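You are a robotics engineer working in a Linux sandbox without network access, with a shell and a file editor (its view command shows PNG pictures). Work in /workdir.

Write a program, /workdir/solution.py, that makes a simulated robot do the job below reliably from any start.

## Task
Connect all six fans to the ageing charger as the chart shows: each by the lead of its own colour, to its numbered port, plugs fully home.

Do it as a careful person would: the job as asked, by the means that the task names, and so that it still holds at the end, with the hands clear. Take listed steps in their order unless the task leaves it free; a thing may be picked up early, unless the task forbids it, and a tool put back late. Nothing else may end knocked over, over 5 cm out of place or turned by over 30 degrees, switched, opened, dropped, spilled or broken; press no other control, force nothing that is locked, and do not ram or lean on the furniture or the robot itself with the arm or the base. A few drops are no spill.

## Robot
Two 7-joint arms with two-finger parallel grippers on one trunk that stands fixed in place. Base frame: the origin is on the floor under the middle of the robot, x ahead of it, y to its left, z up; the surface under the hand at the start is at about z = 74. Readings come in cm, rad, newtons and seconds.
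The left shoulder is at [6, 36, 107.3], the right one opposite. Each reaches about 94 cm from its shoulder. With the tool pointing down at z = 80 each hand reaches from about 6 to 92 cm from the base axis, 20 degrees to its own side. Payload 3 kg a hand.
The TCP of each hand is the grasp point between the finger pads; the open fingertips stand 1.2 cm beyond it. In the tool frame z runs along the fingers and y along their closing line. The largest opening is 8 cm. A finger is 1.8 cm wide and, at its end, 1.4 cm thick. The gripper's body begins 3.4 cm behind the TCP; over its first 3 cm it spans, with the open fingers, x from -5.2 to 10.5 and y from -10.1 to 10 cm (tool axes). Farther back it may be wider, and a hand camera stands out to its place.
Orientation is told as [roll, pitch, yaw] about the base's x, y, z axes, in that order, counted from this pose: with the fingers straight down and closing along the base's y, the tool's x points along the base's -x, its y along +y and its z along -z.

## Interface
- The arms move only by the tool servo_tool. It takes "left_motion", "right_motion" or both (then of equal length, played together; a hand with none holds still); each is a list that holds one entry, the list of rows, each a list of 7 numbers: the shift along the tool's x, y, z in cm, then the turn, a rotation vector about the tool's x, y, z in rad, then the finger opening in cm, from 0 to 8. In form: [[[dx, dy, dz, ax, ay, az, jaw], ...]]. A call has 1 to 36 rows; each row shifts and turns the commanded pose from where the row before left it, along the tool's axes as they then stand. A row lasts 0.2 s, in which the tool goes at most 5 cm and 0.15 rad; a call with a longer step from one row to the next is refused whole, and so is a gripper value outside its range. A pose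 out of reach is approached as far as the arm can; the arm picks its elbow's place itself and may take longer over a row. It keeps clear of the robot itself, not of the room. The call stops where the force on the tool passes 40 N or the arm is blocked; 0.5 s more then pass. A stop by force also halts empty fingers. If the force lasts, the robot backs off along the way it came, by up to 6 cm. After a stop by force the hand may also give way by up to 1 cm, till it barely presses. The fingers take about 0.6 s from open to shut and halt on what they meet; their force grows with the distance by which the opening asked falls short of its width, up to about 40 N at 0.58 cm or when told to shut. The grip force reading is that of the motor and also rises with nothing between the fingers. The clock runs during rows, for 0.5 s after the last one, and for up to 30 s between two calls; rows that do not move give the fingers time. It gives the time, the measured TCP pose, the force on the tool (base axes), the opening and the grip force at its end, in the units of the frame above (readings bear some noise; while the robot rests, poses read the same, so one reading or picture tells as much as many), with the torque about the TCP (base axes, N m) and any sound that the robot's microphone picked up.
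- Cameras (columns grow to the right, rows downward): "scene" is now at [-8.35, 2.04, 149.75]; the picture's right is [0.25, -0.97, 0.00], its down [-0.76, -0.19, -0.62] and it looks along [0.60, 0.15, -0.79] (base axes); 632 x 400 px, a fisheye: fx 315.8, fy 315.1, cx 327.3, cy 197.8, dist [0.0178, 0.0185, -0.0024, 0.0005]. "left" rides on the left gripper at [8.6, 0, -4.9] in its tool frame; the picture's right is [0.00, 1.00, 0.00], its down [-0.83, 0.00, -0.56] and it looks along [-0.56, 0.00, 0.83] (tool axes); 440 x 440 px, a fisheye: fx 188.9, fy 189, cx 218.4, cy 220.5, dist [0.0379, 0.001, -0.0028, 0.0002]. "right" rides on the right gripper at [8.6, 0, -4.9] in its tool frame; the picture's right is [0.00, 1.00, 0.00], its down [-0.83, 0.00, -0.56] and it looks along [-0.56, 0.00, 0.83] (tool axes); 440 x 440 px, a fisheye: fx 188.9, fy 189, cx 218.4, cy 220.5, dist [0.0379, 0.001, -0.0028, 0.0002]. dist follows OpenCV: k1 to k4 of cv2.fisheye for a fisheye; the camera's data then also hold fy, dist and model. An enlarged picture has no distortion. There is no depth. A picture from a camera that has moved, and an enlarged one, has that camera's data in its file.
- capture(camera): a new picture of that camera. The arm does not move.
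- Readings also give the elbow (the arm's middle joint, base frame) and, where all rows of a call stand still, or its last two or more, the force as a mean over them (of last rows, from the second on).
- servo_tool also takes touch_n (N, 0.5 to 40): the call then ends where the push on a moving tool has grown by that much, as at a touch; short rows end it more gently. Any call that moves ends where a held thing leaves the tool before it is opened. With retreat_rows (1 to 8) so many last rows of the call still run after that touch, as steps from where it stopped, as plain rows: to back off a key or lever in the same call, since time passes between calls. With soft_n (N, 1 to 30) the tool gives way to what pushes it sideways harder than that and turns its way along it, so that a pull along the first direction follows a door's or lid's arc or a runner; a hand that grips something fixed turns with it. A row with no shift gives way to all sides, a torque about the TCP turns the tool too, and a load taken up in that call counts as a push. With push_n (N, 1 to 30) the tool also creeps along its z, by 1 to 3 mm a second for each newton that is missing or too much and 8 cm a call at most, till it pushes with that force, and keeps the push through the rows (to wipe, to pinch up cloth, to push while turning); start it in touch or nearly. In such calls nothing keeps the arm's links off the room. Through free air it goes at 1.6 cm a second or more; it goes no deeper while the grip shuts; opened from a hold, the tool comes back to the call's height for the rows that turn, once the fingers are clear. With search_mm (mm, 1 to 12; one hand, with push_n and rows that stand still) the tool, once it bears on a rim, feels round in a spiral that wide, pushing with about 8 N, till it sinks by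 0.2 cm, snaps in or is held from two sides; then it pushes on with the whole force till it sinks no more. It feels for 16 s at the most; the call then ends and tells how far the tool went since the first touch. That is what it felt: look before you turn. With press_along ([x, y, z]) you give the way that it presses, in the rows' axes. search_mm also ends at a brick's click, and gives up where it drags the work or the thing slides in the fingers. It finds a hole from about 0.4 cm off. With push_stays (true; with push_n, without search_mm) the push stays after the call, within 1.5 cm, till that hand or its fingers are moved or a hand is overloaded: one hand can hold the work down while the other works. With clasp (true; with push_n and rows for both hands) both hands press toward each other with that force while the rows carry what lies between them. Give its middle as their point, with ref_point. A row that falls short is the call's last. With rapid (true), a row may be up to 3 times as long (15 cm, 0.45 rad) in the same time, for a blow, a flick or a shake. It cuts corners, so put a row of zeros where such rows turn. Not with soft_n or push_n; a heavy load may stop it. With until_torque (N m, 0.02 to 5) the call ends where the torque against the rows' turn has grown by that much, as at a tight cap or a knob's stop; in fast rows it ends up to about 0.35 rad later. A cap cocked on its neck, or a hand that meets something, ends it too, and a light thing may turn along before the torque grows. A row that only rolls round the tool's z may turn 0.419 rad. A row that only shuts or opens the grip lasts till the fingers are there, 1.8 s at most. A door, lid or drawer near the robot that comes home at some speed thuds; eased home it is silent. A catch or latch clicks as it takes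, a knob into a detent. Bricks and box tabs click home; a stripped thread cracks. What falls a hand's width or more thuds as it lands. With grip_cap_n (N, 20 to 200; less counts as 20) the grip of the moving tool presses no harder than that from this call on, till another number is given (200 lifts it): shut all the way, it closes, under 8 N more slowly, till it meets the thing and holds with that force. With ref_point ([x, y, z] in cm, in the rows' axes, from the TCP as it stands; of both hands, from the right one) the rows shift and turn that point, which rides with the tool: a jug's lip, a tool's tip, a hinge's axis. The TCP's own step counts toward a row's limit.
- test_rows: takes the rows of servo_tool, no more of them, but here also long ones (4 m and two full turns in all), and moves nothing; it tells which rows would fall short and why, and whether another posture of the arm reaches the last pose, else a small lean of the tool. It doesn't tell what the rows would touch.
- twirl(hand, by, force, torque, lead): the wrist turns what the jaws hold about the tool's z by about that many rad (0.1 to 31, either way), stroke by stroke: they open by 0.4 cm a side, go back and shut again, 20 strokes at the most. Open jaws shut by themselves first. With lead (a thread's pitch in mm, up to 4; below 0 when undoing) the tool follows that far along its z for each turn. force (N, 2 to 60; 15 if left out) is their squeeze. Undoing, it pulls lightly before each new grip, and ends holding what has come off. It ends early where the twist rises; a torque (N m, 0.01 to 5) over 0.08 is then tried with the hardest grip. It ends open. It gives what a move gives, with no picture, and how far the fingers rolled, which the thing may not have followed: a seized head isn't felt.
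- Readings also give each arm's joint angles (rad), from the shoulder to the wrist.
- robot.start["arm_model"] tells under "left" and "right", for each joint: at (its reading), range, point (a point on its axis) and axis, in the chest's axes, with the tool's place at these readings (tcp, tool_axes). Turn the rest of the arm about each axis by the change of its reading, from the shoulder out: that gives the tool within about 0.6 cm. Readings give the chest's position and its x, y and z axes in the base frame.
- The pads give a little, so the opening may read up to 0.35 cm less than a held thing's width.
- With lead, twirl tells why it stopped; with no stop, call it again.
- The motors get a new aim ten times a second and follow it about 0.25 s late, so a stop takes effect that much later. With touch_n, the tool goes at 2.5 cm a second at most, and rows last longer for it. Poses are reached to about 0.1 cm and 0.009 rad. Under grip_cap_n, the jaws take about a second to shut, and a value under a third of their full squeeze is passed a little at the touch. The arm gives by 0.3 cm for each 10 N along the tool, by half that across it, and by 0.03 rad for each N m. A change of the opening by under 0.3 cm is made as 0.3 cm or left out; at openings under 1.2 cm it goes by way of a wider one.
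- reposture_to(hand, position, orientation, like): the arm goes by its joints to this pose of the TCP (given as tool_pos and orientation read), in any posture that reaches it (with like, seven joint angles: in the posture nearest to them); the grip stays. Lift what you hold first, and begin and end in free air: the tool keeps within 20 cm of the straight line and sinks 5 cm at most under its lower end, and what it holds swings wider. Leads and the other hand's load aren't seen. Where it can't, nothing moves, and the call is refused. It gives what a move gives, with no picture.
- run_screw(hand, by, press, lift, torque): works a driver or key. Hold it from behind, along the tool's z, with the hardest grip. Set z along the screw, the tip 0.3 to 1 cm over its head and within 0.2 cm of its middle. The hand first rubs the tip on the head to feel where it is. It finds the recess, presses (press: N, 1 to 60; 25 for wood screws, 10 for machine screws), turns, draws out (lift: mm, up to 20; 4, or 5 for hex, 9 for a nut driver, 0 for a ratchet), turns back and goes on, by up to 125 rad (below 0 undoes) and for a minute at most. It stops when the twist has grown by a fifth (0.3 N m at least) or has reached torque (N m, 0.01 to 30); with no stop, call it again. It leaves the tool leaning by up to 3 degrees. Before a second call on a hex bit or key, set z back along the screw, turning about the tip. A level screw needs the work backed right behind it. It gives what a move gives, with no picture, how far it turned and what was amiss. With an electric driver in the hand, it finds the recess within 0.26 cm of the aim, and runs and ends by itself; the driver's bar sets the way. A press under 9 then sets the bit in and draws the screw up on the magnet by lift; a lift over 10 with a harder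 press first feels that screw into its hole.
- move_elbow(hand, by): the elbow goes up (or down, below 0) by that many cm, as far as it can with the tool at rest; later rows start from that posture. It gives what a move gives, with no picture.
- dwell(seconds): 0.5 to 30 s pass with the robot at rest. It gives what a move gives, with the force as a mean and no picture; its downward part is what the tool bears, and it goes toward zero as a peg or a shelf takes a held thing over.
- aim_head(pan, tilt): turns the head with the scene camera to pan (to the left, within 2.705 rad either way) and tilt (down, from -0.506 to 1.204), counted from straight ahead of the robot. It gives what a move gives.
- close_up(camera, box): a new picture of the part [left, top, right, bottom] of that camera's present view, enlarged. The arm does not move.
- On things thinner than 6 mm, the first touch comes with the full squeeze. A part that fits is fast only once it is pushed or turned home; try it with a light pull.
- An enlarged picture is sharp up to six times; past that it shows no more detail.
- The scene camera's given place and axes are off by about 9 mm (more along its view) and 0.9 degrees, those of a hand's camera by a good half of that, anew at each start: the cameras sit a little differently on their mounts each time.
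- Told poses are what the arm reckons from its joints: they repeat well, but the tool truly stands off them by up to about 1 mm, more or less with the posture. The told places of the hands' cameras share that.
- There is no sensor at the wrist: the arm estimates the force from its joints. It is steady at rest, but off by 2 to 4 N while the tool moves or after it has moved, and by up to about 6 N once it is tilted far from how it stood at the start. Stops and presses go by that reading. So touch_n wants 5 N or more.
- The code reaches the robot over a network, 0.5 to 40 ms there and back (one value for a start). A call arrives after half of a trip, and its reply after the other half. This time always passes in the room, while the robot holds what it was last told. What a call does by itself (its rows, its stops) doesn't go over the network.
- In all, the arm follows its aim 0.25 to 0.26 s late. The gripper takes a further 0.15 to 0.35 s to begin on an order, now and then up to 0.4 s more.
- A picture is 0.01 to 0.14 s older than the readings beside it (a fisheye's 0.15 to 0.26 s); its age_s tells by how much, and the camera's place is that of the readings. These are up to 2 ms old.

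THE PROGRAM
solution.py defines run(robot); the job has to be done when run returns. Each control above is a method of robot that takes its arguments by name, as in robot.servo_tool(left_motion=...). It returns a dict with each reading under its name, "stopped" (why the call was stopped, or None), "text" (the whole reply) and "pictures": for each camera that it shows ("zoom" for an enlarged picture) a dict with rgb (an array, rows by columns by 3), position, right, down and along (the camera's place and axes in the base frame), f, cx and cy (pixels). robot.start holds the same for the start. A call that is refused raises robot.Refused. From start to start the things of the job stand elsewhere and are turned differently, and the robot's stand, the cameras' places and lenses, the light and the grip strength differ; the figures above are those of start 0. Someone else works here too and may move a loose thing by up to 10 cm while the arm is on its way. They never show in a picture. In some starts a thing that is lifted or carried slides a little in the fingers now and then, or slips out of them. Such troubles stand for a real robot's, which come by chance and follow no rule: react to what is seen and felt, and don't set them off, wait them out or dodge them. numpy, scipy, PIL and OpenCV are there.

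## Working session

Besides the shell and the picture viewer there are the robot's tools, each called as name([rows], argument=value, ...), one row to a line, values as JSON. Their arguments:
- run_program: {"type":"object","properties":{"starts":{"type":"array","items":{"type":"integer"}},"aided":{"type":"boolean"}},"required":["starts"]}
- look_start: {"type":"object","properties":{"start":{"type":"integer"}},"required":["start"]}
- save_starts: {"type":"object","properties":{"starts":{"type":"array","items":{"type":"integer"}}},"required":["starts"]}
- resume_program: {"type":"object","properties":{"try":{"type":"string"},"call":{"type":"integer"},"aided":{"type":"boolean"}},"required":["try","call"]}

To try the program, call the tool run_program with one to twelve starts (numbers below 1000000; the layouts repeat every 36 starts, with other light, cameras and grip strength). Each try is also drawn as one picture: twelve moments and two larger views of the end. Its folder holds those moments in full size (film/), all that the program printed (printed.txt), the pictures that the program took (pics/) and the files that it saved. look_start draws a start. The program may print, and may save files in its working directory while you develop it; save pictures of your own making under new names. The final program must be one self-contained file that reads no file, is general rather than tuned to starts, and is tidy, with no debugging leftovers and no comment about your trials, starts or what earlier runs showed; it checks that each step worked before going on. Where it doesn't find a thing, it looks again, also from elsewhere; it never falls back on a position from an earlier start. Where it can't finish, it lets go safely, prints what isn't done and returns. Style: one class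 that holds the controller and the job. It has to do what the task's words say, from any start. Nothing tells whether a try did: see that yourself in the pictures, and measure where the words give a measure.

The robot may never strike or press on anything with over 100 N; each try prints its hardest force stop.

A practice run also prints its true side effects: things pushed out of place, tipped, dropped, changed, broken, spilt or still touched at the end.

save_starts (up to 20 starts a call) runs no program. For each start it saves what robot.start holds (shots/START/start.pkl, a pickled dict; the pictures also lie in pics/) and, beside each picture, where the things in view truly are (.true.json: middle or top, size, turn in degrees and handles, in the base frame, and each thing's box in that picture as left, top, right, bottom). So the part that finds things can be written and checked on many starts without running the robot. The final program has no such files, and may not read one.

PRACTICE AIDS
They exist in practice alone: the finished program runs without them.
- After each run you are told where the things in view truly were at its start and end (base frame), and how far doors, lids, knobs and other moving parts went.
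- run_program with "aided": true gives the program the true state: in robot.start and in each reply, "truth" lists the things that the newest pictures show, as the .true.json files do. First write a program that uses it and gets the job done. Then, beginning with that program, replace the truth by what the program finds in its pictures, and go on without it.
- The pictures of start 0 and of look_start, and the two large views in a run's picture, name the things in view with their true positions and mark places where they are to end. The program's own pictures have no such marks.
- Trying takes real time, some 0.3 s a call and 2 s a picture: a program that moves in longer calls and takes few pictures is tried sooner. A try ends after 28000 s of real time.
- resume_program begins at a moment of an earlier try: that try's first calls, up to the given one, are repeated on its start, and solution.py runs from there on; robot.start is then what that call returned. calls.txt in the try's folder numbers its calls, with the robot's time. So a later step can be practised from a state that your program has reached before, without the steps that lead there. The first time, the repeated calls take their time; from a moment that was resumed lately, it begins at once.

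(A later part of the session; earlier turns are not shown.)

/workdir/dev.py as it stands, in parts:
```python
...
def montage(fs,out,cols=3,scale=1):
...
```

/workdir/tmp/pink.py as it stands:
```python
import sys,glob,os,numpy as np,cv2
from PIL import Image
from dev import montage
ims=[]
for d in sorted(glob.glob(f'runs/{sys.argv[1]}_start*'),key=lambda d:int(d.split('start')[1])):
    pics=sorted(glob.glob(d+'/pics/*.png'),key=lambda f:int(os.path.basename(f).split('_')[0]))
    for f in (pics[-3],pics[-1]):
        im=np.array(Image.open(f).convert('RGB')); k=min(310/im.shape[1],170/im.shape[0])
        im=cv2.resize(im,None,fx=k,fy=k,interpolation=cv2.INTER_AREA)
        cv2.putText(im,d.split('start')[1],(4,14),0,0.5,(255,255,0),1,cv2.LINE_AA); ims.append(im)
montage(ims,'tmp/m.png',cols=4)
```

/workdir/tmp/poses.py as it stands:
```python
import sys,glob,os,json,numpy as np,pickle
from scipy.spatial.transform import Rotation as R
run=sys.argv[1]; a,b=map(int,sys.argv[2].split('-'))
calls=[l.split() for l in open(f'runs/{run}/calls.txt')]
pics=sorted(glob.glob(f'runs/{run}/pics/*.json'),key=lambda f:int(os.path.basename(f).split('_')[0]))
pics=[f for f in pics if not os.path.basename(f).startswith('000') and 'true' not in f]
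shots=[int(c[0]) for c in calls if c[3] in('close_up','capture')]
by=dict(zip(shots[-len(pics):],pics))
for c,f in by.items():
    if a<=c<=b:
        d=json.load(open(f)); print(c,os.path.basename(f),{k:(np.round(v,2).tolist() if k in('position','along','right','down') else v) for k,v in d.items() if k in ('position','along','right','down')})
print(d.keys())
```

run_program(starts=[3704], aided=true)

```text
start 3704: the program ran to its end; ended at 34 s after 10 calls; force stops 0; side effects: none; picture: runs/090_start3704/film.png
truly, at the start (base frame, cm): blue charge lead middle [52.0, 31.4, 74.2]; blue wide plug middle [65.8, 29.4, 74.4], turned -90.0 degrees; blue narrow plug middle [65.8, 33.4, 74.4], turned -90.0 degrees; yellow charge lead middle [50.9, 10.4, 74.2]; yellow wide plug middle [64.1, 14.8, 74.4], turned -63.0 degrees; yellow narrow plug middle [62.3, 18.4, 74.4], turned -63.0 degrees; green charge lead middle [49.7, -2.2, 74.3]; green wide plug middle [62.5, 3.0, 74.4], turned -64.0 degrees; green narrow plug middle [60.6, 6.4, 74.4], turned -59.0 degrees; purple charge lead middle [50.2, -6.1, 74.4]; purple wide plug middle [64.2, -3.7, 74.4], turned -90.0 degrees; purple narrow plug middle [63.7, -7.7, 74.4], turned -86.0 degrees; white charge lead middle [49.8, -11.8, 74.3]; white wide plug middle [63.7, -12.0, 74.4], turned -100.0 degrees; white narrow plug middle [63.1, -16.0, 74.4], turned -100.0 degrees; pink charge lead middle [47.3, -26.4, 74.2]
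truly, at the end (base frame, cm): blue charge lead middle [52.0, 31.4, 74.2]; blue wide plug middle [65.8, 29.4, 74.4], turned -90.0 degrees; blue narrow plug middle [65.8, 33.4, 74.4], turned -90.0 degrees; yellow charge lead middle [50.9, 10.4, 74.2]; yellow wide plug middle [64.1, 14.8, 74.4], turned -63.0 degrees; yellow narrow plug middle [62.3, 18.4, 74.4], turned -63.0 degrees; green charge lead middle [49.7, -2.2, 74.3]; green wide plug middle [62.5, 3.0, 74.4], turned -64.0 degrees; green narrow plug middle [60.6, 6.4, 74.4], turned -59.0 degrees; purple charge lead middle [50.2, -6.1, 74.4]; purple wide plug middle [64.2, -3.7, 74.4], turned -90.0 degrees; purple narrow plug middle [63.7, -7.7, 74.4], turned -86.0 degrees; white charge lead middle [49.8, -11.8, 74.3]; white wide plug middle [63.7, -12.0, 74.4], turned -100.0 degrees; white narrow plug middle [63.1, -16.0, 74.4], turned -100.0 degrees; pink charge lead middle [47.3, -26.4, 74.2]
servo_ l [44.0, 47.0, 100.0] [0.0, 0.0, 0.0] elbow [2.0, 37.0, 140.0] q [-0.1, -0.4, -0.2, 2.7, -0.1, 0.9, -0.2] F 2 
servo_ r [44.0, -47.0, 100.0] [0.0, 0.0, -0.0] elbow [2.0, -38.0, 140.0] q [-0.1, -0.4, -0.2, 2.7, -0.1, 0.9, -0.2] F 1 
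servo_ r [57.0, -19.0, 87.0] [0.0, -0.0, 1.8] elbow [22.0, -31.0, 135.0] q [0.3, 0.3, 0.0, 2.3, -0.0, 0.6, -1.5] F 2 
servo_ r [57.0, -19.0, 87.0] [-1.0, -0.0, 1.8] elbow [25.0, -55.0, 126.0] q [-1.1, 0.9, 1.2, 2.5, -2.8, 0.8, 0.5] F 3 
servo_ r [57.0, -19.0, 87.0] [-0.0, -0.0, 1.8] elbow [28.0, -49.0, 128.0] q [-0.9, 0.8, 1.2, 2.2, -1.0, 0.9, -0.8] F 1 
TWISTED NOW
move_e r [57.0, -19.0, 87.0] [0.0, 0.0, 1.8] elbow [24.0, -37.0, 134.0] q [-0.3, 0.4, 0.7, 2.3, -0.4, 0.6, -1.2] F 2 
servo_ r [60.0, -5.0, 86.0] [0.0, 0.0, 0.0] elbow [28.0, -28.0, 131.0] q [0.2, 0.5, 0.3, 1.9, -0.2, 0.7, 0.7] F 1 
servo_ r [44.0, -47.0, 100.0] [0.0, 0.0, 0.0] elbow [2.0, -36.0, 140.0] q [-0.2, -0.4, -0.1, 2.7, -0.0, 0.9, -0.3] F 1 
servo_ r [68.0, 3.0, 88.0] [0.0, 0.0, 0.0] elbow [32.0, -24.0, 123.0] q [0.4, 0.8, 0.3, 1.4, -0.2, 1.0, 0.7] F 2 
servo_ r [44.0, -47.0, 100.0] [0.0, 0.0, 0.0] elbow [2.0, -35.0, 140.0] q [-0.2, -0.4, -0.0, 2.7, -0.0, 0.9, -0.3] F 1
```

```bash
cd /workdir; python3 mkfinal.py; cp final.py solution.py; cp final.py tmp/final_v18.py; cp -r src tmp/src_v18; diff tmp/final_v17.py solution.py; python3 -c "import solution; print('ok')"; ls -d runs/*_start{3852,3889,3926,3963,4000,4037,4074,4111,4148,4185,4222,4259} 2>/dev/null
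```

```text
const TCP
const INTER_AREA
const MORPH_CLOSE
const INTER_LINEAR
const TM_CCORR
1518 lines; longest 120 ; over 130: 0
23c23
< WRIST_REACH, WRIST_RANGE = 70.5, (-3.0, 1.9)
---
> WRIST_REACH, WRIST_RANGE, UPPER_ARM_TWIST = 70.5, (-3.0, 1.9), 1.0
226a227,228
>         if abs(self.state[hand + "_joint angles"][2]) > UPPER_ARM_TWIST:
>             self.call("move_elbow", hand=hand, by=20)
1086c1088,1091
<         """Lifts the empty hand, and tips off any cable that has caught on a finger."""
---
>         """Lifts the empty hand, and tips off any cable that has caught on a finger.
> 
>         It tips across the line of the arm: a lean toward the shoulder would flip the wrist and swing the elbow out.
>         """
1089c1094,1095
<         unturn = pose(yaw=-np.clip(angles(self.aim[hand])[2], -0.6, 0.6))
---
>         wrist = self.wrist_angle(hand, self.aim[hand])
>         unturn = pose(yaw=(np.clip(wrist, -0.3, 0.3) - wrist) * SIDE[hand])
1096c1102,1103
<             self.move(hand, self.raised(hand, height), upright @ pose(roll=side * roll), jaw=8, step=1.5, settle=STILL)
---
>             turned = pose(*self.raised(hand, height)[:3, 3], yaw=angles(upright)[2])
>             self.move(hand, turned, upright @ pose(roll=side * roll), jaw=8, step=1.5, settle=STILL)
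1486c1493
<         """Runs a step of the job; if that breaks off, the hand at work lets go safely."""
---
>         """Runs a step of the job; if that breaks off, the hand at work lets go safely and the ports are in doubt."""
1490a1498
>             self.in_doubt = True
1498c1506
<                 if any(self.attempts[key] < ATTEMPTS for key in self.unfinished()):
---
>                 if self.in_doubt or any(self.attempts[key] < ATTEMPTS for key in self.unfinished()):
ok
```

run_program(starts=[3852,3889,3926,3963,4000,4037,4074,4111,4148,4185,4222,4259])

```text
start 3852: the program ran to its end; ended at 674 s after 507 calls; force stops 0; side effects: none; picture: runs/091_start3852/film.png
truly, at the start (base frame, cm): blue charge lead middle [46.4, 25.7, 74.2]; blue wide plug middle [60.2, 24.0, 74.4], turned -89.0 degrees; blue narrow plug middle [60.1, 28.0, 74.4], turned -89.0 degrees; yellow charge lead middle [46.9, 14.4, 74.2]; yellow wide plug middle [60.6, 11.9, 74.4], turned -92.0 degrees; yellow narrow plug middle [60.7, 15.9, 74.4], turned -92.0 degrees; green charge lead middle [44.9, -6.9, 74.3]; green wide plug middle [58.5, -1.9, 74.4], turned -66.0 degrees; green narrow plug middle [54.9, 1.6, 74.4], turned -70.0 degrees; purple charge lead middle [45.9, -8.0, 74.3]; purple wide plug middle [59.6, -7.9, 74.4], turned -85.0 degrees; purple narrow plug middle [59.4, -11.4, 74.4], turned -97.0 degrees; white charge lead middle [49.9, -28.9, 74.2]; white wide plug middle [60.7, -20.1, 74.4], turned -57.0 degrees; white narrow plug middle [62.8, -23.5, 74.4], turned -57.0 degrees; pink charge lead middle [42.7, -33.3, 74.4]
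truly, at the end (base frame, cm): blue charge lead middle [54.6, 13.8, 76.2]; blue wide plug middle [66.7, 1.5, 78.0], turned -90.0 degrees; blue narrow plug middle [66.9, 25.5, 79.0], turned -90.0 degrees; yellow charge lead middle [54.6, 7.1, 76.0]; yellow wide plug middle [66.8, -4.5, 78.0], turned -90.0 degrees; yellow narrow plug middle [66.9, 18.5, 79.0], turned -90.0 degrees; green charge lead middle [54.3, 4.4, 75.7]; green wide plug middle [66.7, 4.5, 77.9], turned -91.0 degrees; green narrow plug middle [66.9, 11.5, 79.0], turned -90.0 degrees; purple charge lead middle [55.7, -8.3, 75.8]; purple wide plug middle [66.7, -10.5, 78.0], turned -90.0 degrees; purple narrow plug middle [66.9, -17.5, 79.0], turned -90.0 degrees; white charge lead middle [59.5, -17.8, 76.7]; white wide plug middle [66.7, -1.5, 78.0], turned -90.0 degrees; white narrow plug middle [66.9, -24.5, 79.0], turned -90.0 degrees; pink charge lead middle [55.5, -18.4, 75.9]
All six fans are connected as the chart shows.

start 3889: the program ran to its end; ended at 604 s after 471 calls; force stops 0; side effects: none; picture: runs/091_start3889/film.png
truly, at the start (base frame, cm): blue charge lead middle [45.4, 10.7, 74.2]; blue wide plug middle [58.8, 14.0, 74.4], turned -67.0 degrees; blue narrow plug middle [57.5, 17.8, 74.4], turned -67.0 degrees; yellow charge lead middle [43.9, 3.1, 74.2]; yellow wide plug middle [58.0, 2.6, 74.4], turned -86.0 degrees; yellow narrow plug middle [57.1, 6.6, 74.4], turned -85.0 degrees; green charge lead middle [47.1, -7.1, 74.2]; green wide plug middle [60.9, -5.3, 74.4], turned -74.0 degrees; green narrow plug middle [59.7, -1.5, 74.4], turned -74.0 degrees; purple charge lead middle [48.5, -11.5, 74.3]; purple wide plug middle [62.0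, -14.1, 74.4], turned -114.0 degrees; purple narrow plug middle [60.4, -17.7, 74.4], turned -114.0 degrees; white charge lead middle [38.6, -14.1, 74.2]; white wide plug middle [52.5, -13.7, 74.4], turned -97.0 degrees; white narrow plug middle [52.0, -17.6, 74.4], turned -97.0 degrees; pink charge lead middle [43.8, -31.9, 74.2]
truly, at the end (base frame, cm): blue charge lead middle [54.6, 8.8, 76.2]; blue wide plug middle [66.8, -3.5, 78.0], turned -90.0 degrees; blue narrow plug middle [66.9, 20.5, 79.0], turned -90.0 degrees; yellow charge lead middle [54.6, 1.9, 76.1]; yellow wide plug middle [66.7, -9.5, 77.9], turned -90.0 degrees; yellow narrow plug middle [66.9, 13.5, 79.0], turned -90.0 degrees; green charge lead middle [53.5, 2.8, 75.8]; green wide plug middle [66.8, -0.5, 78.0], turned -90.0 degrees; green narrow plug middle [66.9, 6.5, 79.0], turned -90.0 degrees; purple charge lead middle [53.7, -20.0, 75.8]; purple wide plug middle [66.7, -15.5, 78.0], turned -89.0 degrees; purple narrow plug middle [66.9, -22.5, 79.0], turned -90.0 degrees; white charge lead middle [54.8, -18.8, 76.2]; white wide plug middle [66.8, -6.5, 78.0], turned -90.0 degrees; white narrow plug middle [66.9, -29.5, 79.0], turned -90.0 degrees; pink charge lead middle [54.7, -24.8, 76.2]
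All six fans are connected as the chart shows.

start 3926: the program ran to its end; ended at 853 s after 658 calls; force stops 0; side effects: none; picture: runs/091_start3926/film.png
truly, at the start (base frame, cm): blue charge lead middle [44.7, 5.3, 74.2]; blue wide plug middle [58.4, 4.1, 74.4], turned -92.0 degrees; blue narrow plug middle [58.4, 8.0, 74.4], turned -86.0 degrees; yellow charge lead middle [55.5, 15.9, 74.2]; yellow wide plug middle [66.5, 7.4, 74.4], turned -119.0 degrees; yellow narrow plug middle [68.4, 10.9, 74.4], turned -119.0 degrees; green charge lead middle [50.6, 0.0, 74.3]; green wide plug middle [64.3, -4.0, 74.4], turned -100.0 degrees; green narrow plug middle [64.0, -0.1, 74.4], turned -95.0 degrees; purple charge lead middle [54.4, -18.8, 74.3]; purple wide plug middle [65.9, -11.1, 74.4], turned -64.0 degrees; purple narrow plug middle [67.6, -14.7, 74.4], turned -65.0 degrees; white charge lead middle [51.3, -20.5, 74.3]; white wide plug middle [64.6, -24.4, 74.4], turned -114.0 degrees; white narrow plug middle [63.0, -28.0, 74.4], turned -115.0 degrees; pink charge lead middle [47.7, -32.0, 74.2]
truly, at the end (base frame, cm): blue charge lead middle [59.6, 8.3, 75.9]; blue wide plug middle [71.7, -3.5, 77.9], turned -90.0 degrees; blue narrow plug middle [71.9, 20.5, 79.0], turned -90.0 degrees; yellow charge lead middle [60.2, 4.3, 76.3]; yellow wide plug middle [71.7, -9.5, 78.0], turned -90.0 degrees; yellow narrow plug middle [71.9, 13.5, 79.0], turned -90.0 degrees; green charge lead middle [59.8, 3.1, 76.1]; green wide plug middle [71.8, -0.5, 78.0], turned -90.0 degrees; green narrow plug middle [71.9, 6.5, 79.0], turned -90.0 degrees; purple charge lead middle [59.6, -19.8, 75.3]; purple wide plug middle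 [71.7, -15.5, 78.0], turned -90.0 degrees; purple narrow plug middle [71.9, -22.5, 78.9], turned -90.0 degrees; white charge lead middle [60.3, -20.1, 75.7]; white wide plug middle [71.7, -6.5, 77.9], turned -90.0 degrees; white narrow plug middle [71.9, -29.6, 78.9], turned -89.0 degrees; pink charge lead middle [59.8, -23.4, 76.1]
All six fans are connected as the chart shows.

start 3963: the program ran to its end; ended at 626 s after 485 calls; force stops 0; side effects: none; picture: runs/091_start3963/film.png
truly, at the start (base frame, cm): blue charge lead middle [56.6, 19.9, 74.2]; blue wide plug middle [69.0, 13.4, 74.4], turned -109.0 degrees; blue narrow plug middle [70.3, 17.2, 74.4], turned -109.0 degrees; yellow charge lead middle [51.3, 1.5, 74.2]; yellow wide plug middle [65.1, -0.4, 74.4], turned -90.0 degrees; yellow narrow plug middle [65.1, 3.6, 74.4], turned -90.0 degrees; green charge lead middle [58.2, -10.5, 74.2]; green wide plug middle [72.1, -9.8, 74.4], turned -79.0 degrees; green narrow plug middle [71.2, -5.9, 74.4], turned -77.0 degrees; purple charge lead middle [56.9, -14.0, 74.3]; purple wide plug middle [70.5, -13.7, 74.4], turned -100.0 degrees; purple narrow plug middle [70.5, -17.6, 74.4], turned -100.0 degrees; white charge lead middle [59.2, -30.3, 74.2]; white wide plug middle [70.9, -22.9, 74.4], turned -61.0 degrees; white narrow plug middle [72.6, -26.5, 74.4], turned -62.0 degrees; pink charge lead middle [48.2, -35.5, 74.2]
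truly, at the end (base frame, cm): blue charge lead middle [64.6, 3.8, 76.2]; blue wide plug middle [76.7, -8.5, 78.0], turned -90.0 degrees; blue narrow plug middle [76.9, 15.5, 79.0], turned -90.0 degrees; yellow charge lead middle [64.6, -2.8, 76.0]; yellow wide plug middle [76.7, -14.5, 78.0], turned -89.0 degrees; yellow narrow plug middle [76.9, 8.6, 79.0], turned -90.0 degrees; green charge lead middle [64.5, -6.0, 75.7]; green wide plug middle [76.8, -5.5, 78.0], turned -90.0 degrees; green narrow plug middle [76.9, 1.6, 79.0], turned -90.0 degrees; purple charge lead middle [63.4, -23.9, 76.0]; purple wide plug middle [76.7, -20.5, 78.0], turned -90.0 degrees; purple narrow plug middle [76.9, -27.5, 79.0], turned -90.0 degrees; white charge lead middle [64.7, -24.7, 76.2]; white wide plug middle [76.7, -11.5, 78.0], turned -90.0 degrees; white narrow plug middle [76.9, -34.5, 79.0], turned -90.0 degrees; pink charge lead middle [64.9, -28.0, 76.0]
All six fans are connected as the chart shows.

start 4000: the program ran to its end; ended at 975 s after 749 calls; force stops 0; side effects: none; picture: runs/091_start4000/film.png
truly, at the start (base frame, cm): blue charge lead middle [39.4, 25.2, 74.3]; blue wide plug middle [53.1, 25.4, 74.4], turned -82.0 degrees; blue narrow plug middle [52.9, 29.4, 74.4], turned -81.0 degrees; yellow charge lead middle [38.6, 22.2, 74.2]; yellow wide plug middle [51.0, 15.6, 74.4], turned -108.0 degrees; yellow narrow plug middle [52.1, 19.5, 74.4], turned -108.0 degrees; green charge lead middle [40.8, 4.0, 74.2]; green wide plug middle [54.3, 7.2, 74.4], turned -69.0 degrees; green narrow plug middle [52.9, 10.9, 74.4], turned -69.0 degrees; purple charge lead middle [43.8, -11.2, 74.2]; purple wide plug middle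 [56.2, -4.3, 74.4], turned -66.0 degrees; purple narrow plug middle [57.1, -8.3, 74.4], turned -68.0 degrees; white charge lead middle [43.2, -18.4, 74.2]; white wide plug middle [56.0, -13.2, 74.4], turned -76.0 degrees; white narrow plug middle [57.2, -17.1, 74.4], turned -79.0 degrees; pink charge lead middle [43.6, -34.7, 74.2]
truly, at the end (base frame, cm): blue charge lead middle [49.6, 18.6, 76.1]; blue wide plug middle [61.8, 6.5, 78.0], turned -90.0 degrees; blue narrow plug middle [61.9, 30.5, 79.0], turned -90.0 degrees; yellow charge lead middle [49.6, 11.5, 75.9]; yellow wide plug middle [61.7, 0.5, 77.9], turned -90.0 degrees; yellow narrow plug middle [61.9, 23.4, 79.0], turned -88.0 degrees; green charge lead middle [48.6, 14.5, 75.7]; green wide plug middle [61.7, 9.5, 78.0], turned -90.0 degrees; green narrow plug middle [61.9, 16.5, 79.0], turned -90.0 degrees; purple charge lead middle [48.5, -10.2, 75.8]; purple wide plug middle [61.7, -5.5, 78.0], turned -90.0 degrees; purple narrow plug middle [61.9, -12.5, 79.0], turned -90.0 degrees; white charge lead middle [49.5, -8.1, 76.0]; white wide plug middle [61.7, 3.5, 78.0], turned -89.0 degrees; white narrow plug middle [61.9, -19.5, 79.0], turned -90.0 degrees; pink charge lead middle [52.0, -13.1, 76.8]
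All six fans are connected as the chart shows.

start 4037: the program ran to its end; ended at 569 s after 454 calls; force stops 0; side effects: none; picture: runs/091_start4037/film.png
truly, at the start (base frame, cm): blue charge lead middle [37.8, 14.4, 74.2]; blue wide plug middle [51.6, 12.6, 74.4], turned -89.0 degrees; blue narrow plug middle [51.5, 16.6, 74.4], turned -89.0 degrees; yellow charge lead middle [40.9, -1.6, 74.2]; yellow wide plug middle [54.8, -0.5, 74.4], turned -77.0 degrees; yellow narrow plug middle [53.9, 3.4, 74.4], turned -77.0 degrees; green charge lead middle [40.3, -10.5, 74.4]; green wide plug middle [54.0, -10.5, 74.4], turned -90.0 degrees; green narrow plug middle [53.7, -6.6, 74.4], turned -85.0 degrees; purple charge lead middle [43.2, -13.0, 74.3]; purple wide plug middle [57.3, -14.5, 74.4], turned -98.0 degrees; purple narrow plug middle [55.9, -18.0, 74.4], turned -106.0 degrees; white charge lead middle [43.5, -16.2, 74.5]; white wide plug middle [56.7, -22.8, 74.4], turned -124.0 degrees; white narrow plug middle [52.8, -25.0, 74.4], turned -116.0 degrees; pink charge lead middle [38.3, -41.7, 74.2]
truly, at the end (base frame, cm): blue charge lead middle [49.6, 3.8, 76.2]; blue wide plug middle [61.8, -8.5, 78.0], turned -90.0 degrees; blue narrow plug middle [61.9, 15.5, 79.0], turned -90.0 degrees; yellow charge lead middle [49.6, -2.6, 76.0]; yellow wide plug middle [61.7, -14.5, 78.0], turned -92.0 degrees; yellow narrow plug middle [61.9, 8.5, 79.0], turned -90.0 degrees; green charge lead middle [48.4, -1.7, 75.9]; green wide plug middle [61.8, -5.5, 78.0], turned -90.0 degrees; green narrow plug middle [61.9, 1.5, 79.0], turned -90.0 degrees; purple charge lead middle [48.6, -23.3, 75.6]; purple wide plug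 middle [61.7, -20.6, 78.0], turned -87.0 degrees; purple narrow plug middle [61.9, -27.5, 79.0], turned -90.0 degrees; white charge lead middle [49.5, -23.0, 76.0]; white wide plug middle [61.7, -11.5, 78.0], turned -91.0 degrees; white narrow plug middle [61.9, -34.5, 79.0], turned -90.0 degrees; pink charge lead middle [49.7, -29.8, 76.2]
All six fans are connected as the chart shows.

start 4074: the program ran to its end; ended at 620 s after 483 calls; force stops 0; side effects: none; picture: runs/091_start4074/film.png
truly, at the start (base frame, cm): blue charge lead middle [43.4, 24.9, 74.2]; blue wide plug middle [57.3, 24.0, 74.4], turned -85.0 degrees; blue narrow plug middle [56.9, 28.0, 74.4], turned -85.0 degrees; yellow charge lead middle [38.3, 18.0, 74.2]; yellow wide plug middle [51.5, 13.6, 74.4], turned -100.0 degrees; yellow narrow plug middle [52.2, 17.6, 74.4], turned -100.0 degrees; green charge lead middle [44.3, 10.2, 74.2]; green wide plug middle [57.5, 5.9, 74.4], turned -100.0 degrees; green narrow plug middle [58.1, 9.8, 74.4], turned -100.0 degrees; purple charge lead middle [42.3, -8.7, 74.2]; purple wide plug middle [53.7, -3.1, 74.4], turned -90.0 degrees; purple narrow plug middle [56.9, -6.7, 74.4], turned -73.0 degrees; white charge lead middle [36.9, -10.3, 74.3]; white wide plug middle [50.7, -10.4, 74.5], turned -99.0 degrees; white narrow plug middle [50.1, -14.8, 74.4], turned -93.0 degrees; pink charge lead middle [43.9, -22.1, 74.2]
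truly, at the end (base frame, cm): blue charge lead middle [49.6, 18.7, 76.2]; blue wide plug middle [61.8, 6.5, 78.0], turned -90.0 degrees; blue narrow plug middle [61.9, 30.5, 79.0], turned -90.0 degrees; yellow charge lead middle [49.8, 11.4, 75.9]; yellow wide plug middle [61.7, 0.4, 78.0], turned -88.0 degrees; yellow narrow plug middle [61.9, 23.4, 79.0], turned -90.0 degrees; green charge lead middle [48.6, 14.6, 75.7]; green wide plug middle [61.8, 9.5, 78.0], turned -90.0 degrees; green narrow plug middle [61.9, 16.4, 79.0], turned -90.0 degrees; purple charge lead middle [48.8, -11.7, 75.9]; purple wide plug middle [61.8, -5.5, 78.0], turned -90.0 degrees; purple narrow plug middle [61.9, -12.5, 79.0], turned -90.0 degrees; white charge lead middle [49.5, -8.0, 76.0]; white wide plug middle [61.8, 3.5, 78.0], turned -90.0 degrees; white narrow plug middle [61.9, -19.5, 79.0], turned -90.0 degrees; pink charge lead middle [49.7, -14.7, 76.2]
All six fans are connected as the chart shows.

start 4111: the program ran to its end; ended at 694 s after 540 calls; force stops 0; side effects: none; picture: runs/091_start4111/film.png
truly, at the start (base frame, cm): blue charge lead middle [49.7, 25.7, 74.2]; blue wide plug middle [62.6, 20.3, 74.4], turned -105.0 degrees; blue narrow plug middle [63.5, 24.1, 74.4], turned -105.0 degrees; yellow charge lead middle [42.6, 9.9, 74.2]; yellow wide plug middle [55.8, 5.2, 74.4], turned -101.0 degrees; yellow narrow plug middle [56.5, 9.1, 74.4], turned -101.0 degrees; green charge lead middle [43.7, -3.9, 74.2]; green wide plug middle [57.3, -6.8, 74.4], turned -94.0 degrees; green narrow plug middle [57.6, -2.9, 74.4], turned -94.0 degrees; purple charge lead middle [46.5, -14.1, 74.2]; purple wide plug middle [60.4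, -14.3, 74.4], turned -99.0 degrees; purple narrow plug middle [59.8, -18.2, 74.4], turned -99.0 degrees; white charge lead middle [40.2, -23.1, 74.3]; white wide plug middle [53.9, -19.0, 74.4], turned -82.0 degrees; white narrow plug middle [53.6, -22.2, 74.4], turned -75.0 degrees; pink charge lead middle [47.0, -23.2, 74.2]
truly, at the end (base frame, cm): blue charge lead middle [54.8, 9.6, 76.0]; blue wide plug middle [66.7, -3.5, 78.0], turned -90.0 degrees; blue narrow plug middle [66.9, 20.6, 79.0], turned -90.0 degrees; yellow charge lead middle [54.6, 2.1, 75.8]; yellow wide plug middle [66.7, -9.5, 78.0], turned -90.0 degrees; yellow narrow plug middle [66.9, 13.5, 79.0], turned -90.0 degrees; green charge lead middle [54.4, 4.8, 76.1]; green wide plug middle [66.7, -0.4, 78.0], turned -92.0 degrees; green narrow plug middle [66.9, 6.5, 79.0], turned -90.0 degrees; purple charge lead middle [53.5, -20.0, 75.8]; purple wide plug middle [66.7, -15.5, 78.0], turned -90.0 degrees; purple narrow plug middle [66.9, -22.5, 78.9], turned -90.0 degrees; white charge lead middle [54.5, -18.0, 76.2]; white wide plug middle [66.8, -6.5, 78.0], turned -90.0 degrees; white narrow plug middle [66.9, -29.5, 79.0], turned -90.0 degrees; pink charge lead middle [54.8, -24.8, 76.1]
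All six fans are connected as the chart shows.

start 4148: the program ran to its end; ended at 636 s after 483 calls; force stops 0; side effects: none; picture: runs/091_start4148/film.png
truly, at the start (base frame, cm): blue charge lead middle [53.7, 14.5, 74.2]; blue wide plug middle [66.3, 8.5, 74.4], turned -107.0 degrees; blue narrow plug middle [67.4, 12.3, 74.4], turned -107.0 degrees; yellow charge lead middle [46.3, -1.6, 74.3]; yellow wide plug middle [60.1, -0.2, 74.5], turned -76.0 degrees; yellow narrow plug middle [59.0, 3.8, 74.4], turned -80.0 degrees; green charge lead middle [54.6, -3.1, 74.3]; green wide plug middle [66.4, -10.0, 74.4], turned -109.0 degrees; green narrow plug middle [68.4, -6.5, 74.4], turned -112.0 degrees; purple charge lead middle [51.2, -17.0, 74.2]; purple wide plug middle [65.1, -17.3, 74.4], turned -100.0 degrees; purple narrow plug middle [64.5, -21.2, 74.4], turned -100.0 degrees; white charge lead middle [51.6, -29.3, 74.2]; white wide plug middle [65.6, -29.3, 74.4], turned -99.0 degrees; white narrow plug middle [65.0, -33.3, 74.4], turned -99.0 degrees; pink charge lead middle [53.4, -42.2, 74.2]
truly, at the end (base frame, cm): blue charge lead middle [59.6, 3.7, 76.3]; blue wide plug middle [71.7, -8.5, 78.0], turned -90.0 degrees; blue narrow plug middle [71.9, 15.4, 79.0], turned -90.0 degrees; yellow charge lead middle [59.6, -3.1, 75.9]; yellow wide plug middle [71.7, -14.6, 78.0], turned -88.0 degrees; yellow narrow plug middle [71.9, 8.5, 79.0], turned -90.0 degrees; green charge lead middle [58.9, 0.9, 75.7]; green wide plug middle [71.7, -5.4, 78.0], turned -93.0 degrees; green narrow plug middle [71.9, 1.5, 79.0], turned -90.0 degrees; purple charge lead middle [58.5, -24.8, 75.7]; purple wide plug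 middle [71.7, -20.5, 77.9], turned -90.0 degrees; purple narrow plug middle [71.9, -27.5, 79.0], turned -90.0 degrees; white charge lead middle [59.5, -23.0, 76.0]; white wide plug middle [71.8, -11.5, 78.0], turned -90.0 degrees; white narrow plug middle [71.9, -34.4, 78.9], turned -90.0 degrees; pink charge lead middle [59.8, -30.3, 76.0]
All six fans are connected as the chart shows.

start 4185: the program ran to its end; ended at 618 s after 495 calls; force stops 0; side effects: none; picture: runs/091_start4185/film.png
truly, at the start (base frame, cm): blue charge lead middle [54.5, 33.5, 74.2]; blue wide plug middle [68.4, 32.5, 74.4], turned -86.0 degrees; blue narrow plug middle [68.1, 36.5, 74.4], turned -86.0 degrees; yellow charge lead middle [54.6, 22.9, 74.2]; yellow wide plug middle [68.5, 21.3, 74.4], turned -88.0 degrees; yellow narrow plug middle [68.3, 25.3, 74.4], turned -88.0 degrees; green charge lead middle [50.5, 16.5, 74.2]; green wide plug middle [63.5, 11.6, 74.4], turned -102.0 degrees; green narrow plug middle [64.3, 15.5, 74.4], turned -102.0 degrees; purple charge lead middle [51.1, 5.0, 74.2]; purple wide plug middle [65.0, 3.4, 74.4], turned -105.0 degrees; purple narrow plug middle [63.9, -0.4, 74.4], turned -105.0 degrees; white charge lead middle [50.0, -7.8, 74.2]; white wide plug middle [63.9, -7.1, 74.4], turned -96.0 degrees; white narrow plug middle [63.5, -11.1, 74.4], turned -96.0 degrees; pink charge lead middle [49.2, -16.9, 74.2]
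truly, at the end (base frame, cm): blue charge lead middle [59.6, 23.8, 76.2]; blue wide plug middle [71.8, 11.5, 78.0], turned -90.0 degrees; blue narrow plug middle [71.9, 35.6, 79.0], turned -90.0 degrees; yellow charge lead middle [59.6, 16.9, 75.9]; yellow wide plug middle [71.7, 5.4, 77.9], turned -87.0 degrees; yellow narrow plug middle [71.9, 28.4, 79.0], turned -90.0 degrees; green charge lead middle [58.9, 20.7, 75.7]; green wide plug middle [71.7, 14.5, 77.9], turned -90.0 degrees; green narrow plug middle [71.9, 21.5, 79.0], turned -90.0 degrees; purple charge lead middle [58.4, -4.5, 75.9]; purple wide plug middle [71.7, -0.5, 78.0], turned -90.0 degrees; purple narrow plug middle [71.9, -7.5, 79.0], turned -90.0 degrees; white charge lead middle [59.9, -4.7, 76.1]; white wide plug middle [71.8, 8.5, 78.0], turned -90.0 degrees; white narrow plug middle [71.9, -14.5, 79.0], turned -90.0 degrees; pink charge lead middle [59.7, -8.5, 76.2]
All six fans are connected as the chart shows.

start 4222: the program ran to its end; ended at 1003 s after 775 calls; force stops 0; side effects: none; picture: runs/091_start4222/film.png
truly, at the start (base frame, cm): blue charge lead middle [45.5, 21.7, 74.2]; blue wide plug middle [57.1, 13.9, 74.4], turned -116.0 degrees; blue narrow plug middle [58.8, 17.5, 74.4], turned -116.0 degrees; yellow charge lead middle [43.0, 8.3, 74.2]; yellow wide plug middle [56.7, 5.7, 74.4], turned -92.0 degrees; yellow narrow plug middle [56.8, 9.7, 74.4], turned -92.0 degrees; green charge lead middle [44.1, -1.9, 74.3]; green wide plug middle [58.2, -2.3, 74.4], turned -86.0 degrees; green narrow plug middle [57.3, 1.4, 74.4], turned -74.0 degrees; purple charge lead middle [45.0, -8.1, 74.2]; purple wide plug middle [58.2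, -9.9, 74.4], turned -93.0 degrees; purple narrow plug middle [57.9, -13.7, 74.4], turned -101.0 degrees; white charge lead middle [44.2, -27.1, 74.2]; white wide plug middle [55.1, -18.4, 74.4], turned -60.0 degrees; white narrow plug middle [57.1, -21.8, 74.4], turned -60.0 degrees; pink charge lead middle [45.5, -41.6, 74.2]
truly, at the end (base frame, cm): blue charge lead middle [49.6, 8.6, 76.2]; blue wide plug middle [61.7, -3.5, 78.0], turned -90.0 degrees; blue narrow plug middle [61.9, 20.5, 79.0], turned -90.0 degrees; yellow charge lead middle [49.9, 2.5, 75.8]; yellow wide plug middle [61.7, -9.6, 78.0], turned -87.0 degrees; yellow narrow plug middle [61.9, 13.4, 79.0], turned -90.0 degrees; green charge lead middle [49.8, -1.1, 75.7]; green wide plug middle [61.8, -0.5, 78.0], turned -90.0 degrees; green narrow plug middle [61.9, 6.5, 79.0], turned -90.0 degrees; purple charge lead middle [50.3, -14.0, 75.7]; purple wide plug middle [61.7, -15.5, 77.9], turned -90.0 degrees; purple narrow plug middle [61.9, -22.5, 79.0], turned -90.0 degrees; white charge lead middle [49.8, -18.1, 75.7]; white wide plug middle [61.7, -6.5, 78.0], turned -90.0 degrees; white narrow plug middle [61.9, -29.5, 79.0], turned -90.0 degrees; pink charge lead middle [53.2, -24.5, 77.1]
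All six fans are connected as the chart shows.

start 4259: the program ran to its end; ended at 658 s after 495 calls; force stops 0; side effects: none; picture: runs/091_start4259/film.png
truly, at the start (base frame, cm): blue charge lead middle [40.9, 30.3, 74.2]; blue wide plug middle [53.5, 24.4, 74.4], turned -107.0 degrees; blue narrow plug middle [54.6, 28.3, 74.4], turned -107.0 degrees; yellow charge lead middle [45.6, 21.6, 74.3]; yellow wide plug middle [58.6, 18.7, 74.4], turned -103.0 degrees; yellow narrow plug middle [59.5, 22.6, 74.4], turned -103.0 degrees; green charge lead middle [44.4, 13.1, 74.2]; green wide plug middle [57.2, 7.6, 74.4], turned -105.0 degrees; green narrow plug middle [58.2, 11.4, 74.4], turned -105.0 degrees; purple charge lead middle [48.5, -1.9, 74.2]; purple wide plug middle [62.4, -0.7, 74.4], turned -93.0 degrees; purple narrow plug middle [62.0, -4.6, 74.4], turned -95.0 degrees; white charge lead middle [46.1, -7.1, 74.3]; white wide plug middle [59.4, -11.7, 74.4], turned -116.0 degrees; white narrow plug middle [57.3, -15.2, 74.4], turned -118.0 degrees; pink charge lead middle [41.2, -28.1, 74.2]
truly, at the end (base frame, cm): blue charge lead middle [54.6, 18.4, 76.1]; blue wide plug middle [66.7, 6.5, 77.9], turned -90.0 degrees; blue narrow plug middle [66.9, 30.5, 79.0], turned -90.0 degrees; yellow charge lead middle [56.0, 12.4, 76.4]; yellow wide plug middle [66.8, 0.5, 78.0], turned -90.0 degrees; yellow narrow plug middle [66.9, 23.5, 79.0], turned -90.0 degrees; green charge lead middle [53.6, 14.6, 75.7]; green wide plug middle [66.7, 9.5, 78.0], turned -90.0 degrees; green narrow plug middle [66.9, 16.5, 79.0], turned -90.0 degrees; purple charge lead middle [55.0, -7.8, 75.8]; purple wide plug middle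 [66.7, -5.5, 77.9], turned -90.0 degrees; purple narrow plug middle [66.9, -12.4, 79.0], turned -90.0 degrees; white charge lead middle [54.5, -8.0, 76.0]; white wide plug middle [66.7, 3.5, 78.0], turned -90.0 degrees; white narrow plug middle [66.9, -19.5, 79.0], turned -90.0 degrees; pink charge lead middle [54.7, -14.7, 76.1]
All six fans are connected as the chart shows.
```

```bash
cd /workdir; PYTHONPATH=$PYTHONPATH:. python3 tmp/pink.py 091; cp tmp/m.png tmp/m1.png; python3 - <<'E'
import glob,numpy as np,cv2
from PIL import Image
from dev import montage
ims=[]
for d in sorted(glob.glob('runs/091_start*')):
    f=sorted(glob.glob(d+'/film/*.png'))[-1]
    im=np.array(Image.open(f).convert('RGB'))[50:260,170:460]
    im=cv2.resize(im,None,fx=1.6,fy=1.6,interpolation=cv2.INTER_CUBIC)
    cv2.putText(im,d[14:],(4,14),0,0.5,(255,255,0),1,cv2.LINE_AA); ims.append(im)
montage(ims,'tmp/m.png',cols=3)
E
for d in runs/091_start*; do echo $d elbow $(grep -c move_elbow $d/calls.txt) repost $(grep -c reposture $d/calls.txt) $(cat $d/printed.txt); done; cmp solution.py tmp/final_v18.py && cmp solution.py runs/091_start3852/solution.py && echo final_in_place; grep -n -E "open\(|pickle|truth|aided" solution.py
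```

```text
runs/091_start3852 elbow 0 repost 0 All six fans are connected as the chart shows.
runs/091_start3889 elbow 0 repost 0 All six fans are connected as the chart shows.
runs/091_start3926 elbow 0 repost 0 All six fans are connected as the chart shows.
runs/091_start3963 elbow 0 repost 0 All six fans are connected as the chart shows.
runs/091_start4000 elbow 57 repost 0 All six fans are connected as the chart shows.
runs/091_start4037 elbow 0 repost 0 All six fans are connected as the chart shows.
runs/091_start4074 elbow 0 repost 0 All six fans are connected as the chart shows.
runs/091_start4111 elbow 0 repost 0 All six fans are connected as the chart shows.
runs/091_start4148 elbow 0 repost 0 All six fans are connected as the chart shows.
runs/091_start4185 elbow 0 repost 0 All six fans are connected as the chart shows.
runs/091_start4222 elbow 0 repost 0 All six fans are connected as the chart shows.
runs/091_start4259 elbow 0 repost 0 All six fans are connected as the chart shows.
final_in_place
210:    def ease_open(self, hand, opening):
1057:        if entry is not None and (self.move(hand, over, step=0.8, settle=1) or self.ease_open(hand, opening)):
1108:        self.ease_open(hand, self.state[hand + "_grip_width"] + 0.92)
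```

View /workdir/tmp/m1.png

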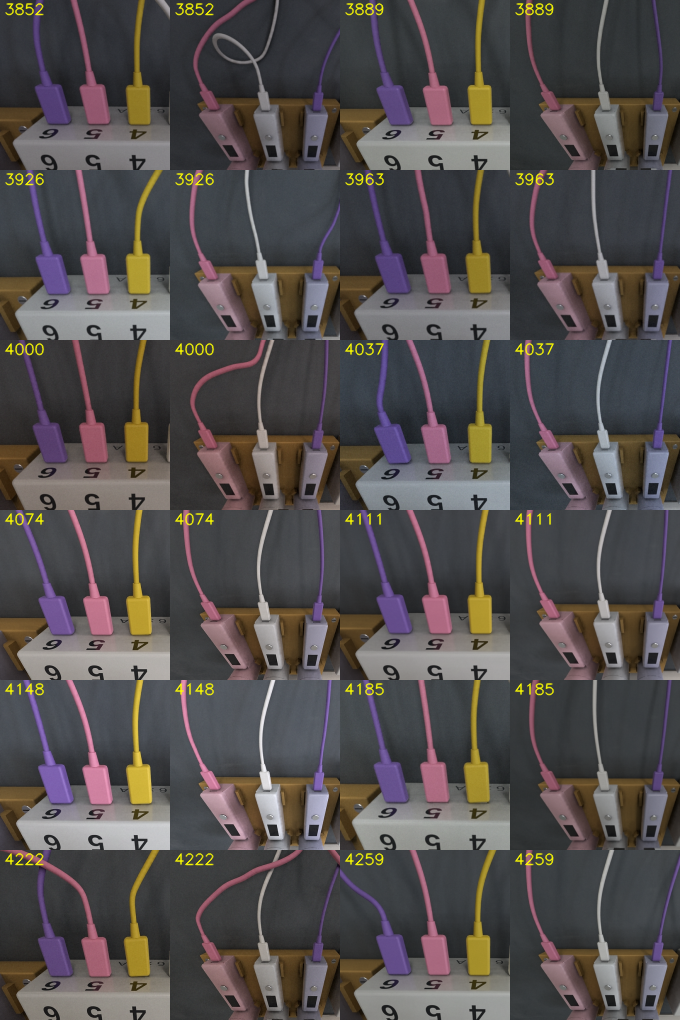

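View /workdir/tmp/m.png

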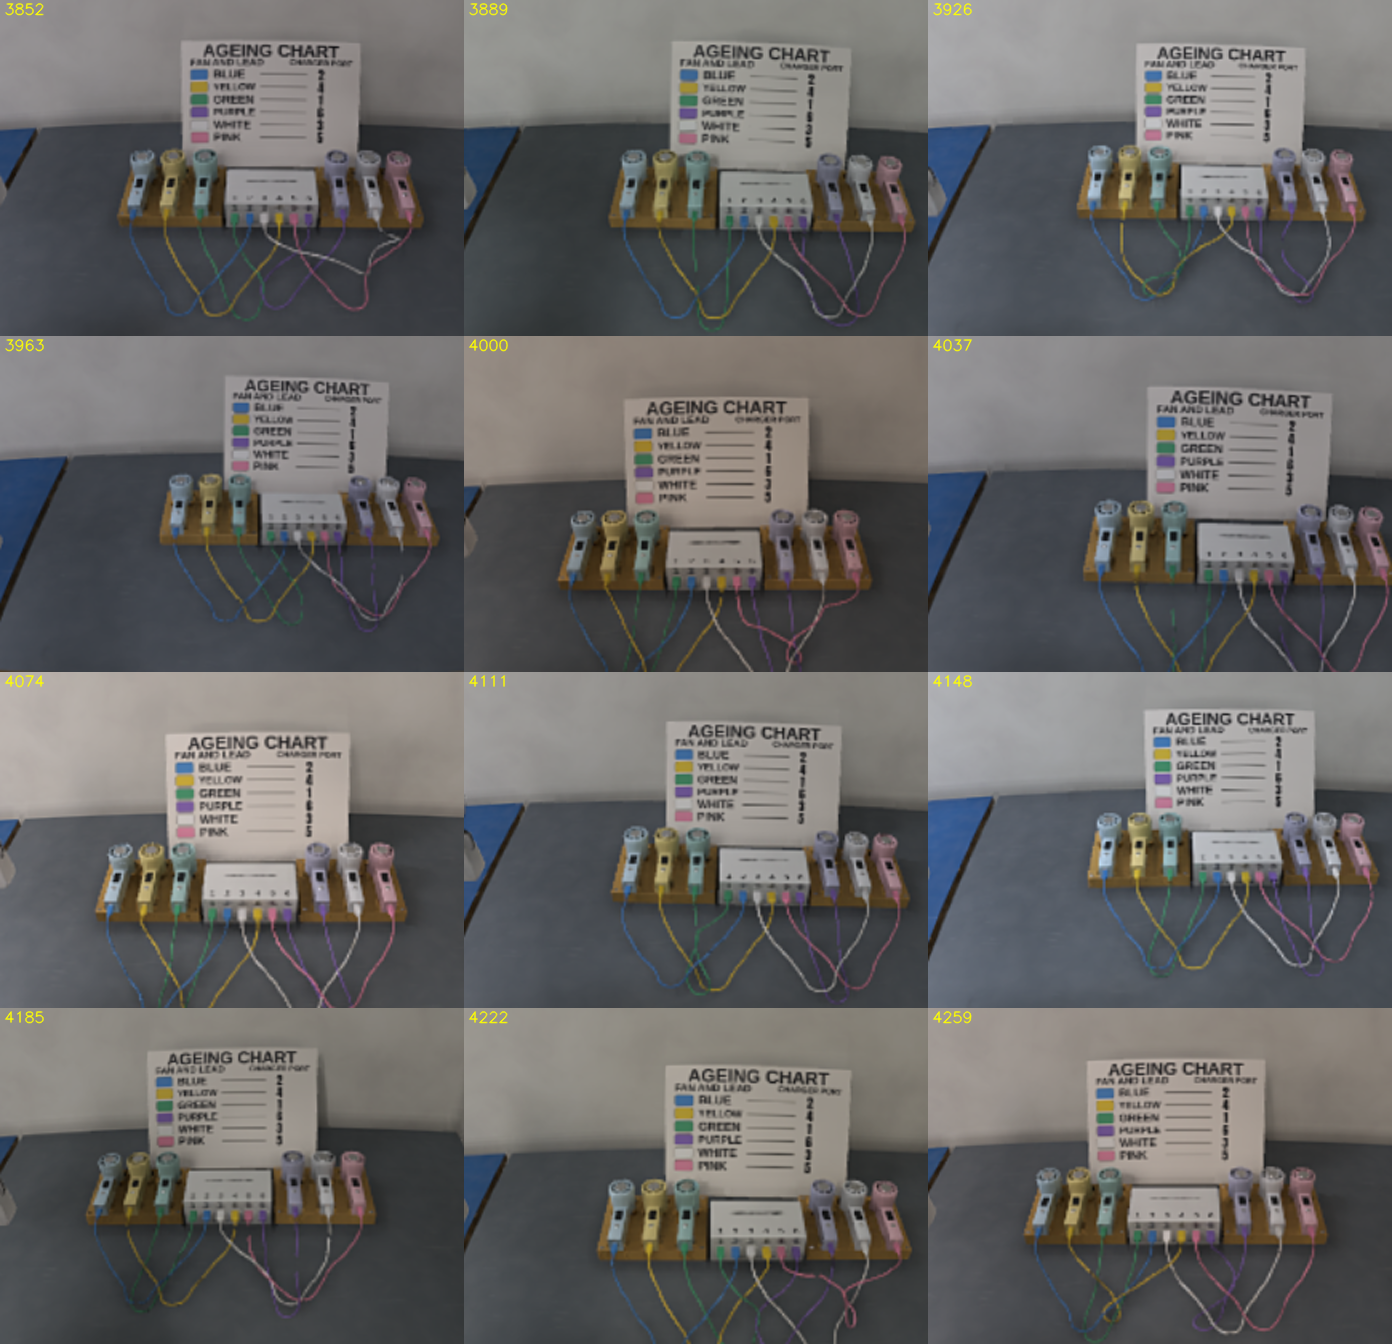

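```bash
cd /workdir; grep move_elbow runs/091_start4000/calls.txt | awk '{printf "%s(%s) ",$1,$2}'; echo; python3 - <<'E'
import glob,numpy as np,cv2
from PIL import Image
from dev import montage
ims=[]
for f in sorted(glob.glob('runs/091_start4000/film/*.png')):
    im=np.array(Image.open(f).convert('RGB')); k=440/im.shape[1]
    im=cv2.resize(im,None,fx=k,fy=k,interpolation=cv2.INTER_AREA)
    cv2.putText(im,f[24:],(4,14),0,0.5,(255,255,0),1,cv2.LINE_AA); ims.append(im)
montage(ims,'tmp/m.png',cols=3)
E
n=$(grep -m1 move_elbow runs/091_start4000/calls.txt | cut -d' ' -f1); python3 tmp/poses.py 091_start4000 $((n-25))-$((n+12)); sed -n "$((n-14)),$((n+6))p" runs/091_start4000/calls.txt
```

```text
142(190.4) 145(193.5) 148(196.6) 152(201.8) 155(205.1) 158(208.5) 161(211.4) 164(214.0) 167(217.2) 170(224.1) 187(258.1) 192(264.1) 195(267.4) 199(272.9) 463(604.4) 466(608.1) 469(611.5) 472(614.2) 475(617.2) 479(620.7) 482(624.0) 485(626.6) 488(629.6) 491(634.4) 506(657.3) 509(662.1) 512(664.9) 515(667.9) 551(715.1) 554(718.4) 557(721.3) 560(724.4) 564(727.7) 567(731.2) 570(734.1) 573(737.3) 587(757.2) 590(761.2) 593(764.0) 596(767.2) 599(771.7) 613(792.3) 616(796.5) 619(799.4) 622(802.7) 644(833.0) 655(850.5) 658(855.2) 661(858.3) 664(862.2) 667(865.4) 725(938.5) 736(956.9) 739(961.5) 742(964.6) 745(968.6) 748(971.7) 
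117 140_zoom.json {'position': [36.69, -39.11, 89.04], 'right': [-0.0, 1.0, -0.0], 'down': [0.77, 0.0, 0.64], 'along': [0.64, 0.0, -0.77]}
119 142_zoom.json {'position': [37.58, -33.49, 93.55], 'right': [-0.0, 1.0, 0.0], 'down': [0.77, 0.0, 0.64], 'along': [0.64, 0.0, -0.77]}
121 144_zoom.json {'position': [36.51, -39.45, 89.02], 'right': [-0.0, 1.0, 0.0], 'down': [0.77, 0.0, 0.64], 'along': [0.64, 0.0, -0.77]}
123 147_zoom.json {'position': [35.84, -29.88, 89.03], 'right': [-0.0, 1.0, 0.0], 'down': [0.77, -0.0, 0.64], 'along': [0.64, 0.0, -0.77]}
125 149_zoom.json {'position': [27.34, -42.26, 89.0], 'right': [-0.0, 1.0, 0.0], 'down': [0.77, 0.0, 0.64], 'along': [0.64, 0.0, -0.77]}
127 151_zoom.json {'position': [27.27, -41.11, 100.03], 'right': [-0.0, 1.0, 0.0], 'down': [0.77, -0.0, 0.64], 'along': [0.64, 0.0, -0.77]}
139 165_zoom.json {'position': [46.83, -31.19, 89.34], 'right': [-0.03, -1.0, -0.01], 'down': [-0.83, 0.02, 0.56], 'along': [-0.56, 0.02, -0.83]}
141 168_zoom.json {'position': [36.06, -31.89, 88.93], 'right': [0.0, 1.0, -0.0], 'down': [0.77, -0.0, 0.64], 'along': [0.64, -0.0, -0.77]}
144 171_zoom.json {'position': [42.16, -32.42, 88.97], 'right': [0.0, 1.0, -0.0], 'down': [0.77, -0.0, 0.64], 'along': [0.64, -0.0, -0.77]}
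147 174_zoom.json {'position': [48.56, -27.72, 89.03], 'right': [0.0, 1.0, -0.0], 'down': [0.77, -0.0, 0.64], 'along': [0.64, -0.0, -0.77]}
150 177_zoom.json {'position': [45.98, -15.09, 104.0], 'right': [0.0, 1.0, -0.0], 'down': [0.77, -0.0, 0.64], 'along': [0.64, -0.0, -0.77]}
151 178_zoom.json {'position': [45.97, -15.09, 104.0], 'right': [0.0, 1.0, -0.0], 'down': [0.77, -0.0, 0.64], 'along': [0.64, -0.0, -0.77]}
154 182_zoom.json {'position': [42.46, -32.01, 95.76], 'right': [0.0, 1.0, -0.0], 'down': [0.77, -0.0, 0.64], 'along': [0.64, -0.0, -0.77]}
dict_keys(['position', 'right', 'down', 'along', 'f', 'cx', 'cy', 'age_s'])
128 167.2 s servo_tool
129 168.9 s servo_tool
130 170.2 s servo_tool
131 171.5 s servo_tool
132 173.3 s servo_tool
133 176.0 s servo_tool
134 178.3 s servo_tool
135 179.6 s servo_tool
136 180.7 s servo_tool
137 181.8 s servo_tool
138 183.2 s servo_tool
139 183.2 s close_up
140 189.2 s servo_tool
141 189.2 s close_up
142 190.4 s move_elbow
143 192.3 s servo_tool
144 192.3 s close_up
145 193.5 s move_elbow
146 195.4 s servo_tool
147 195.4 s close_up
148 196.6 s move_elbow
```

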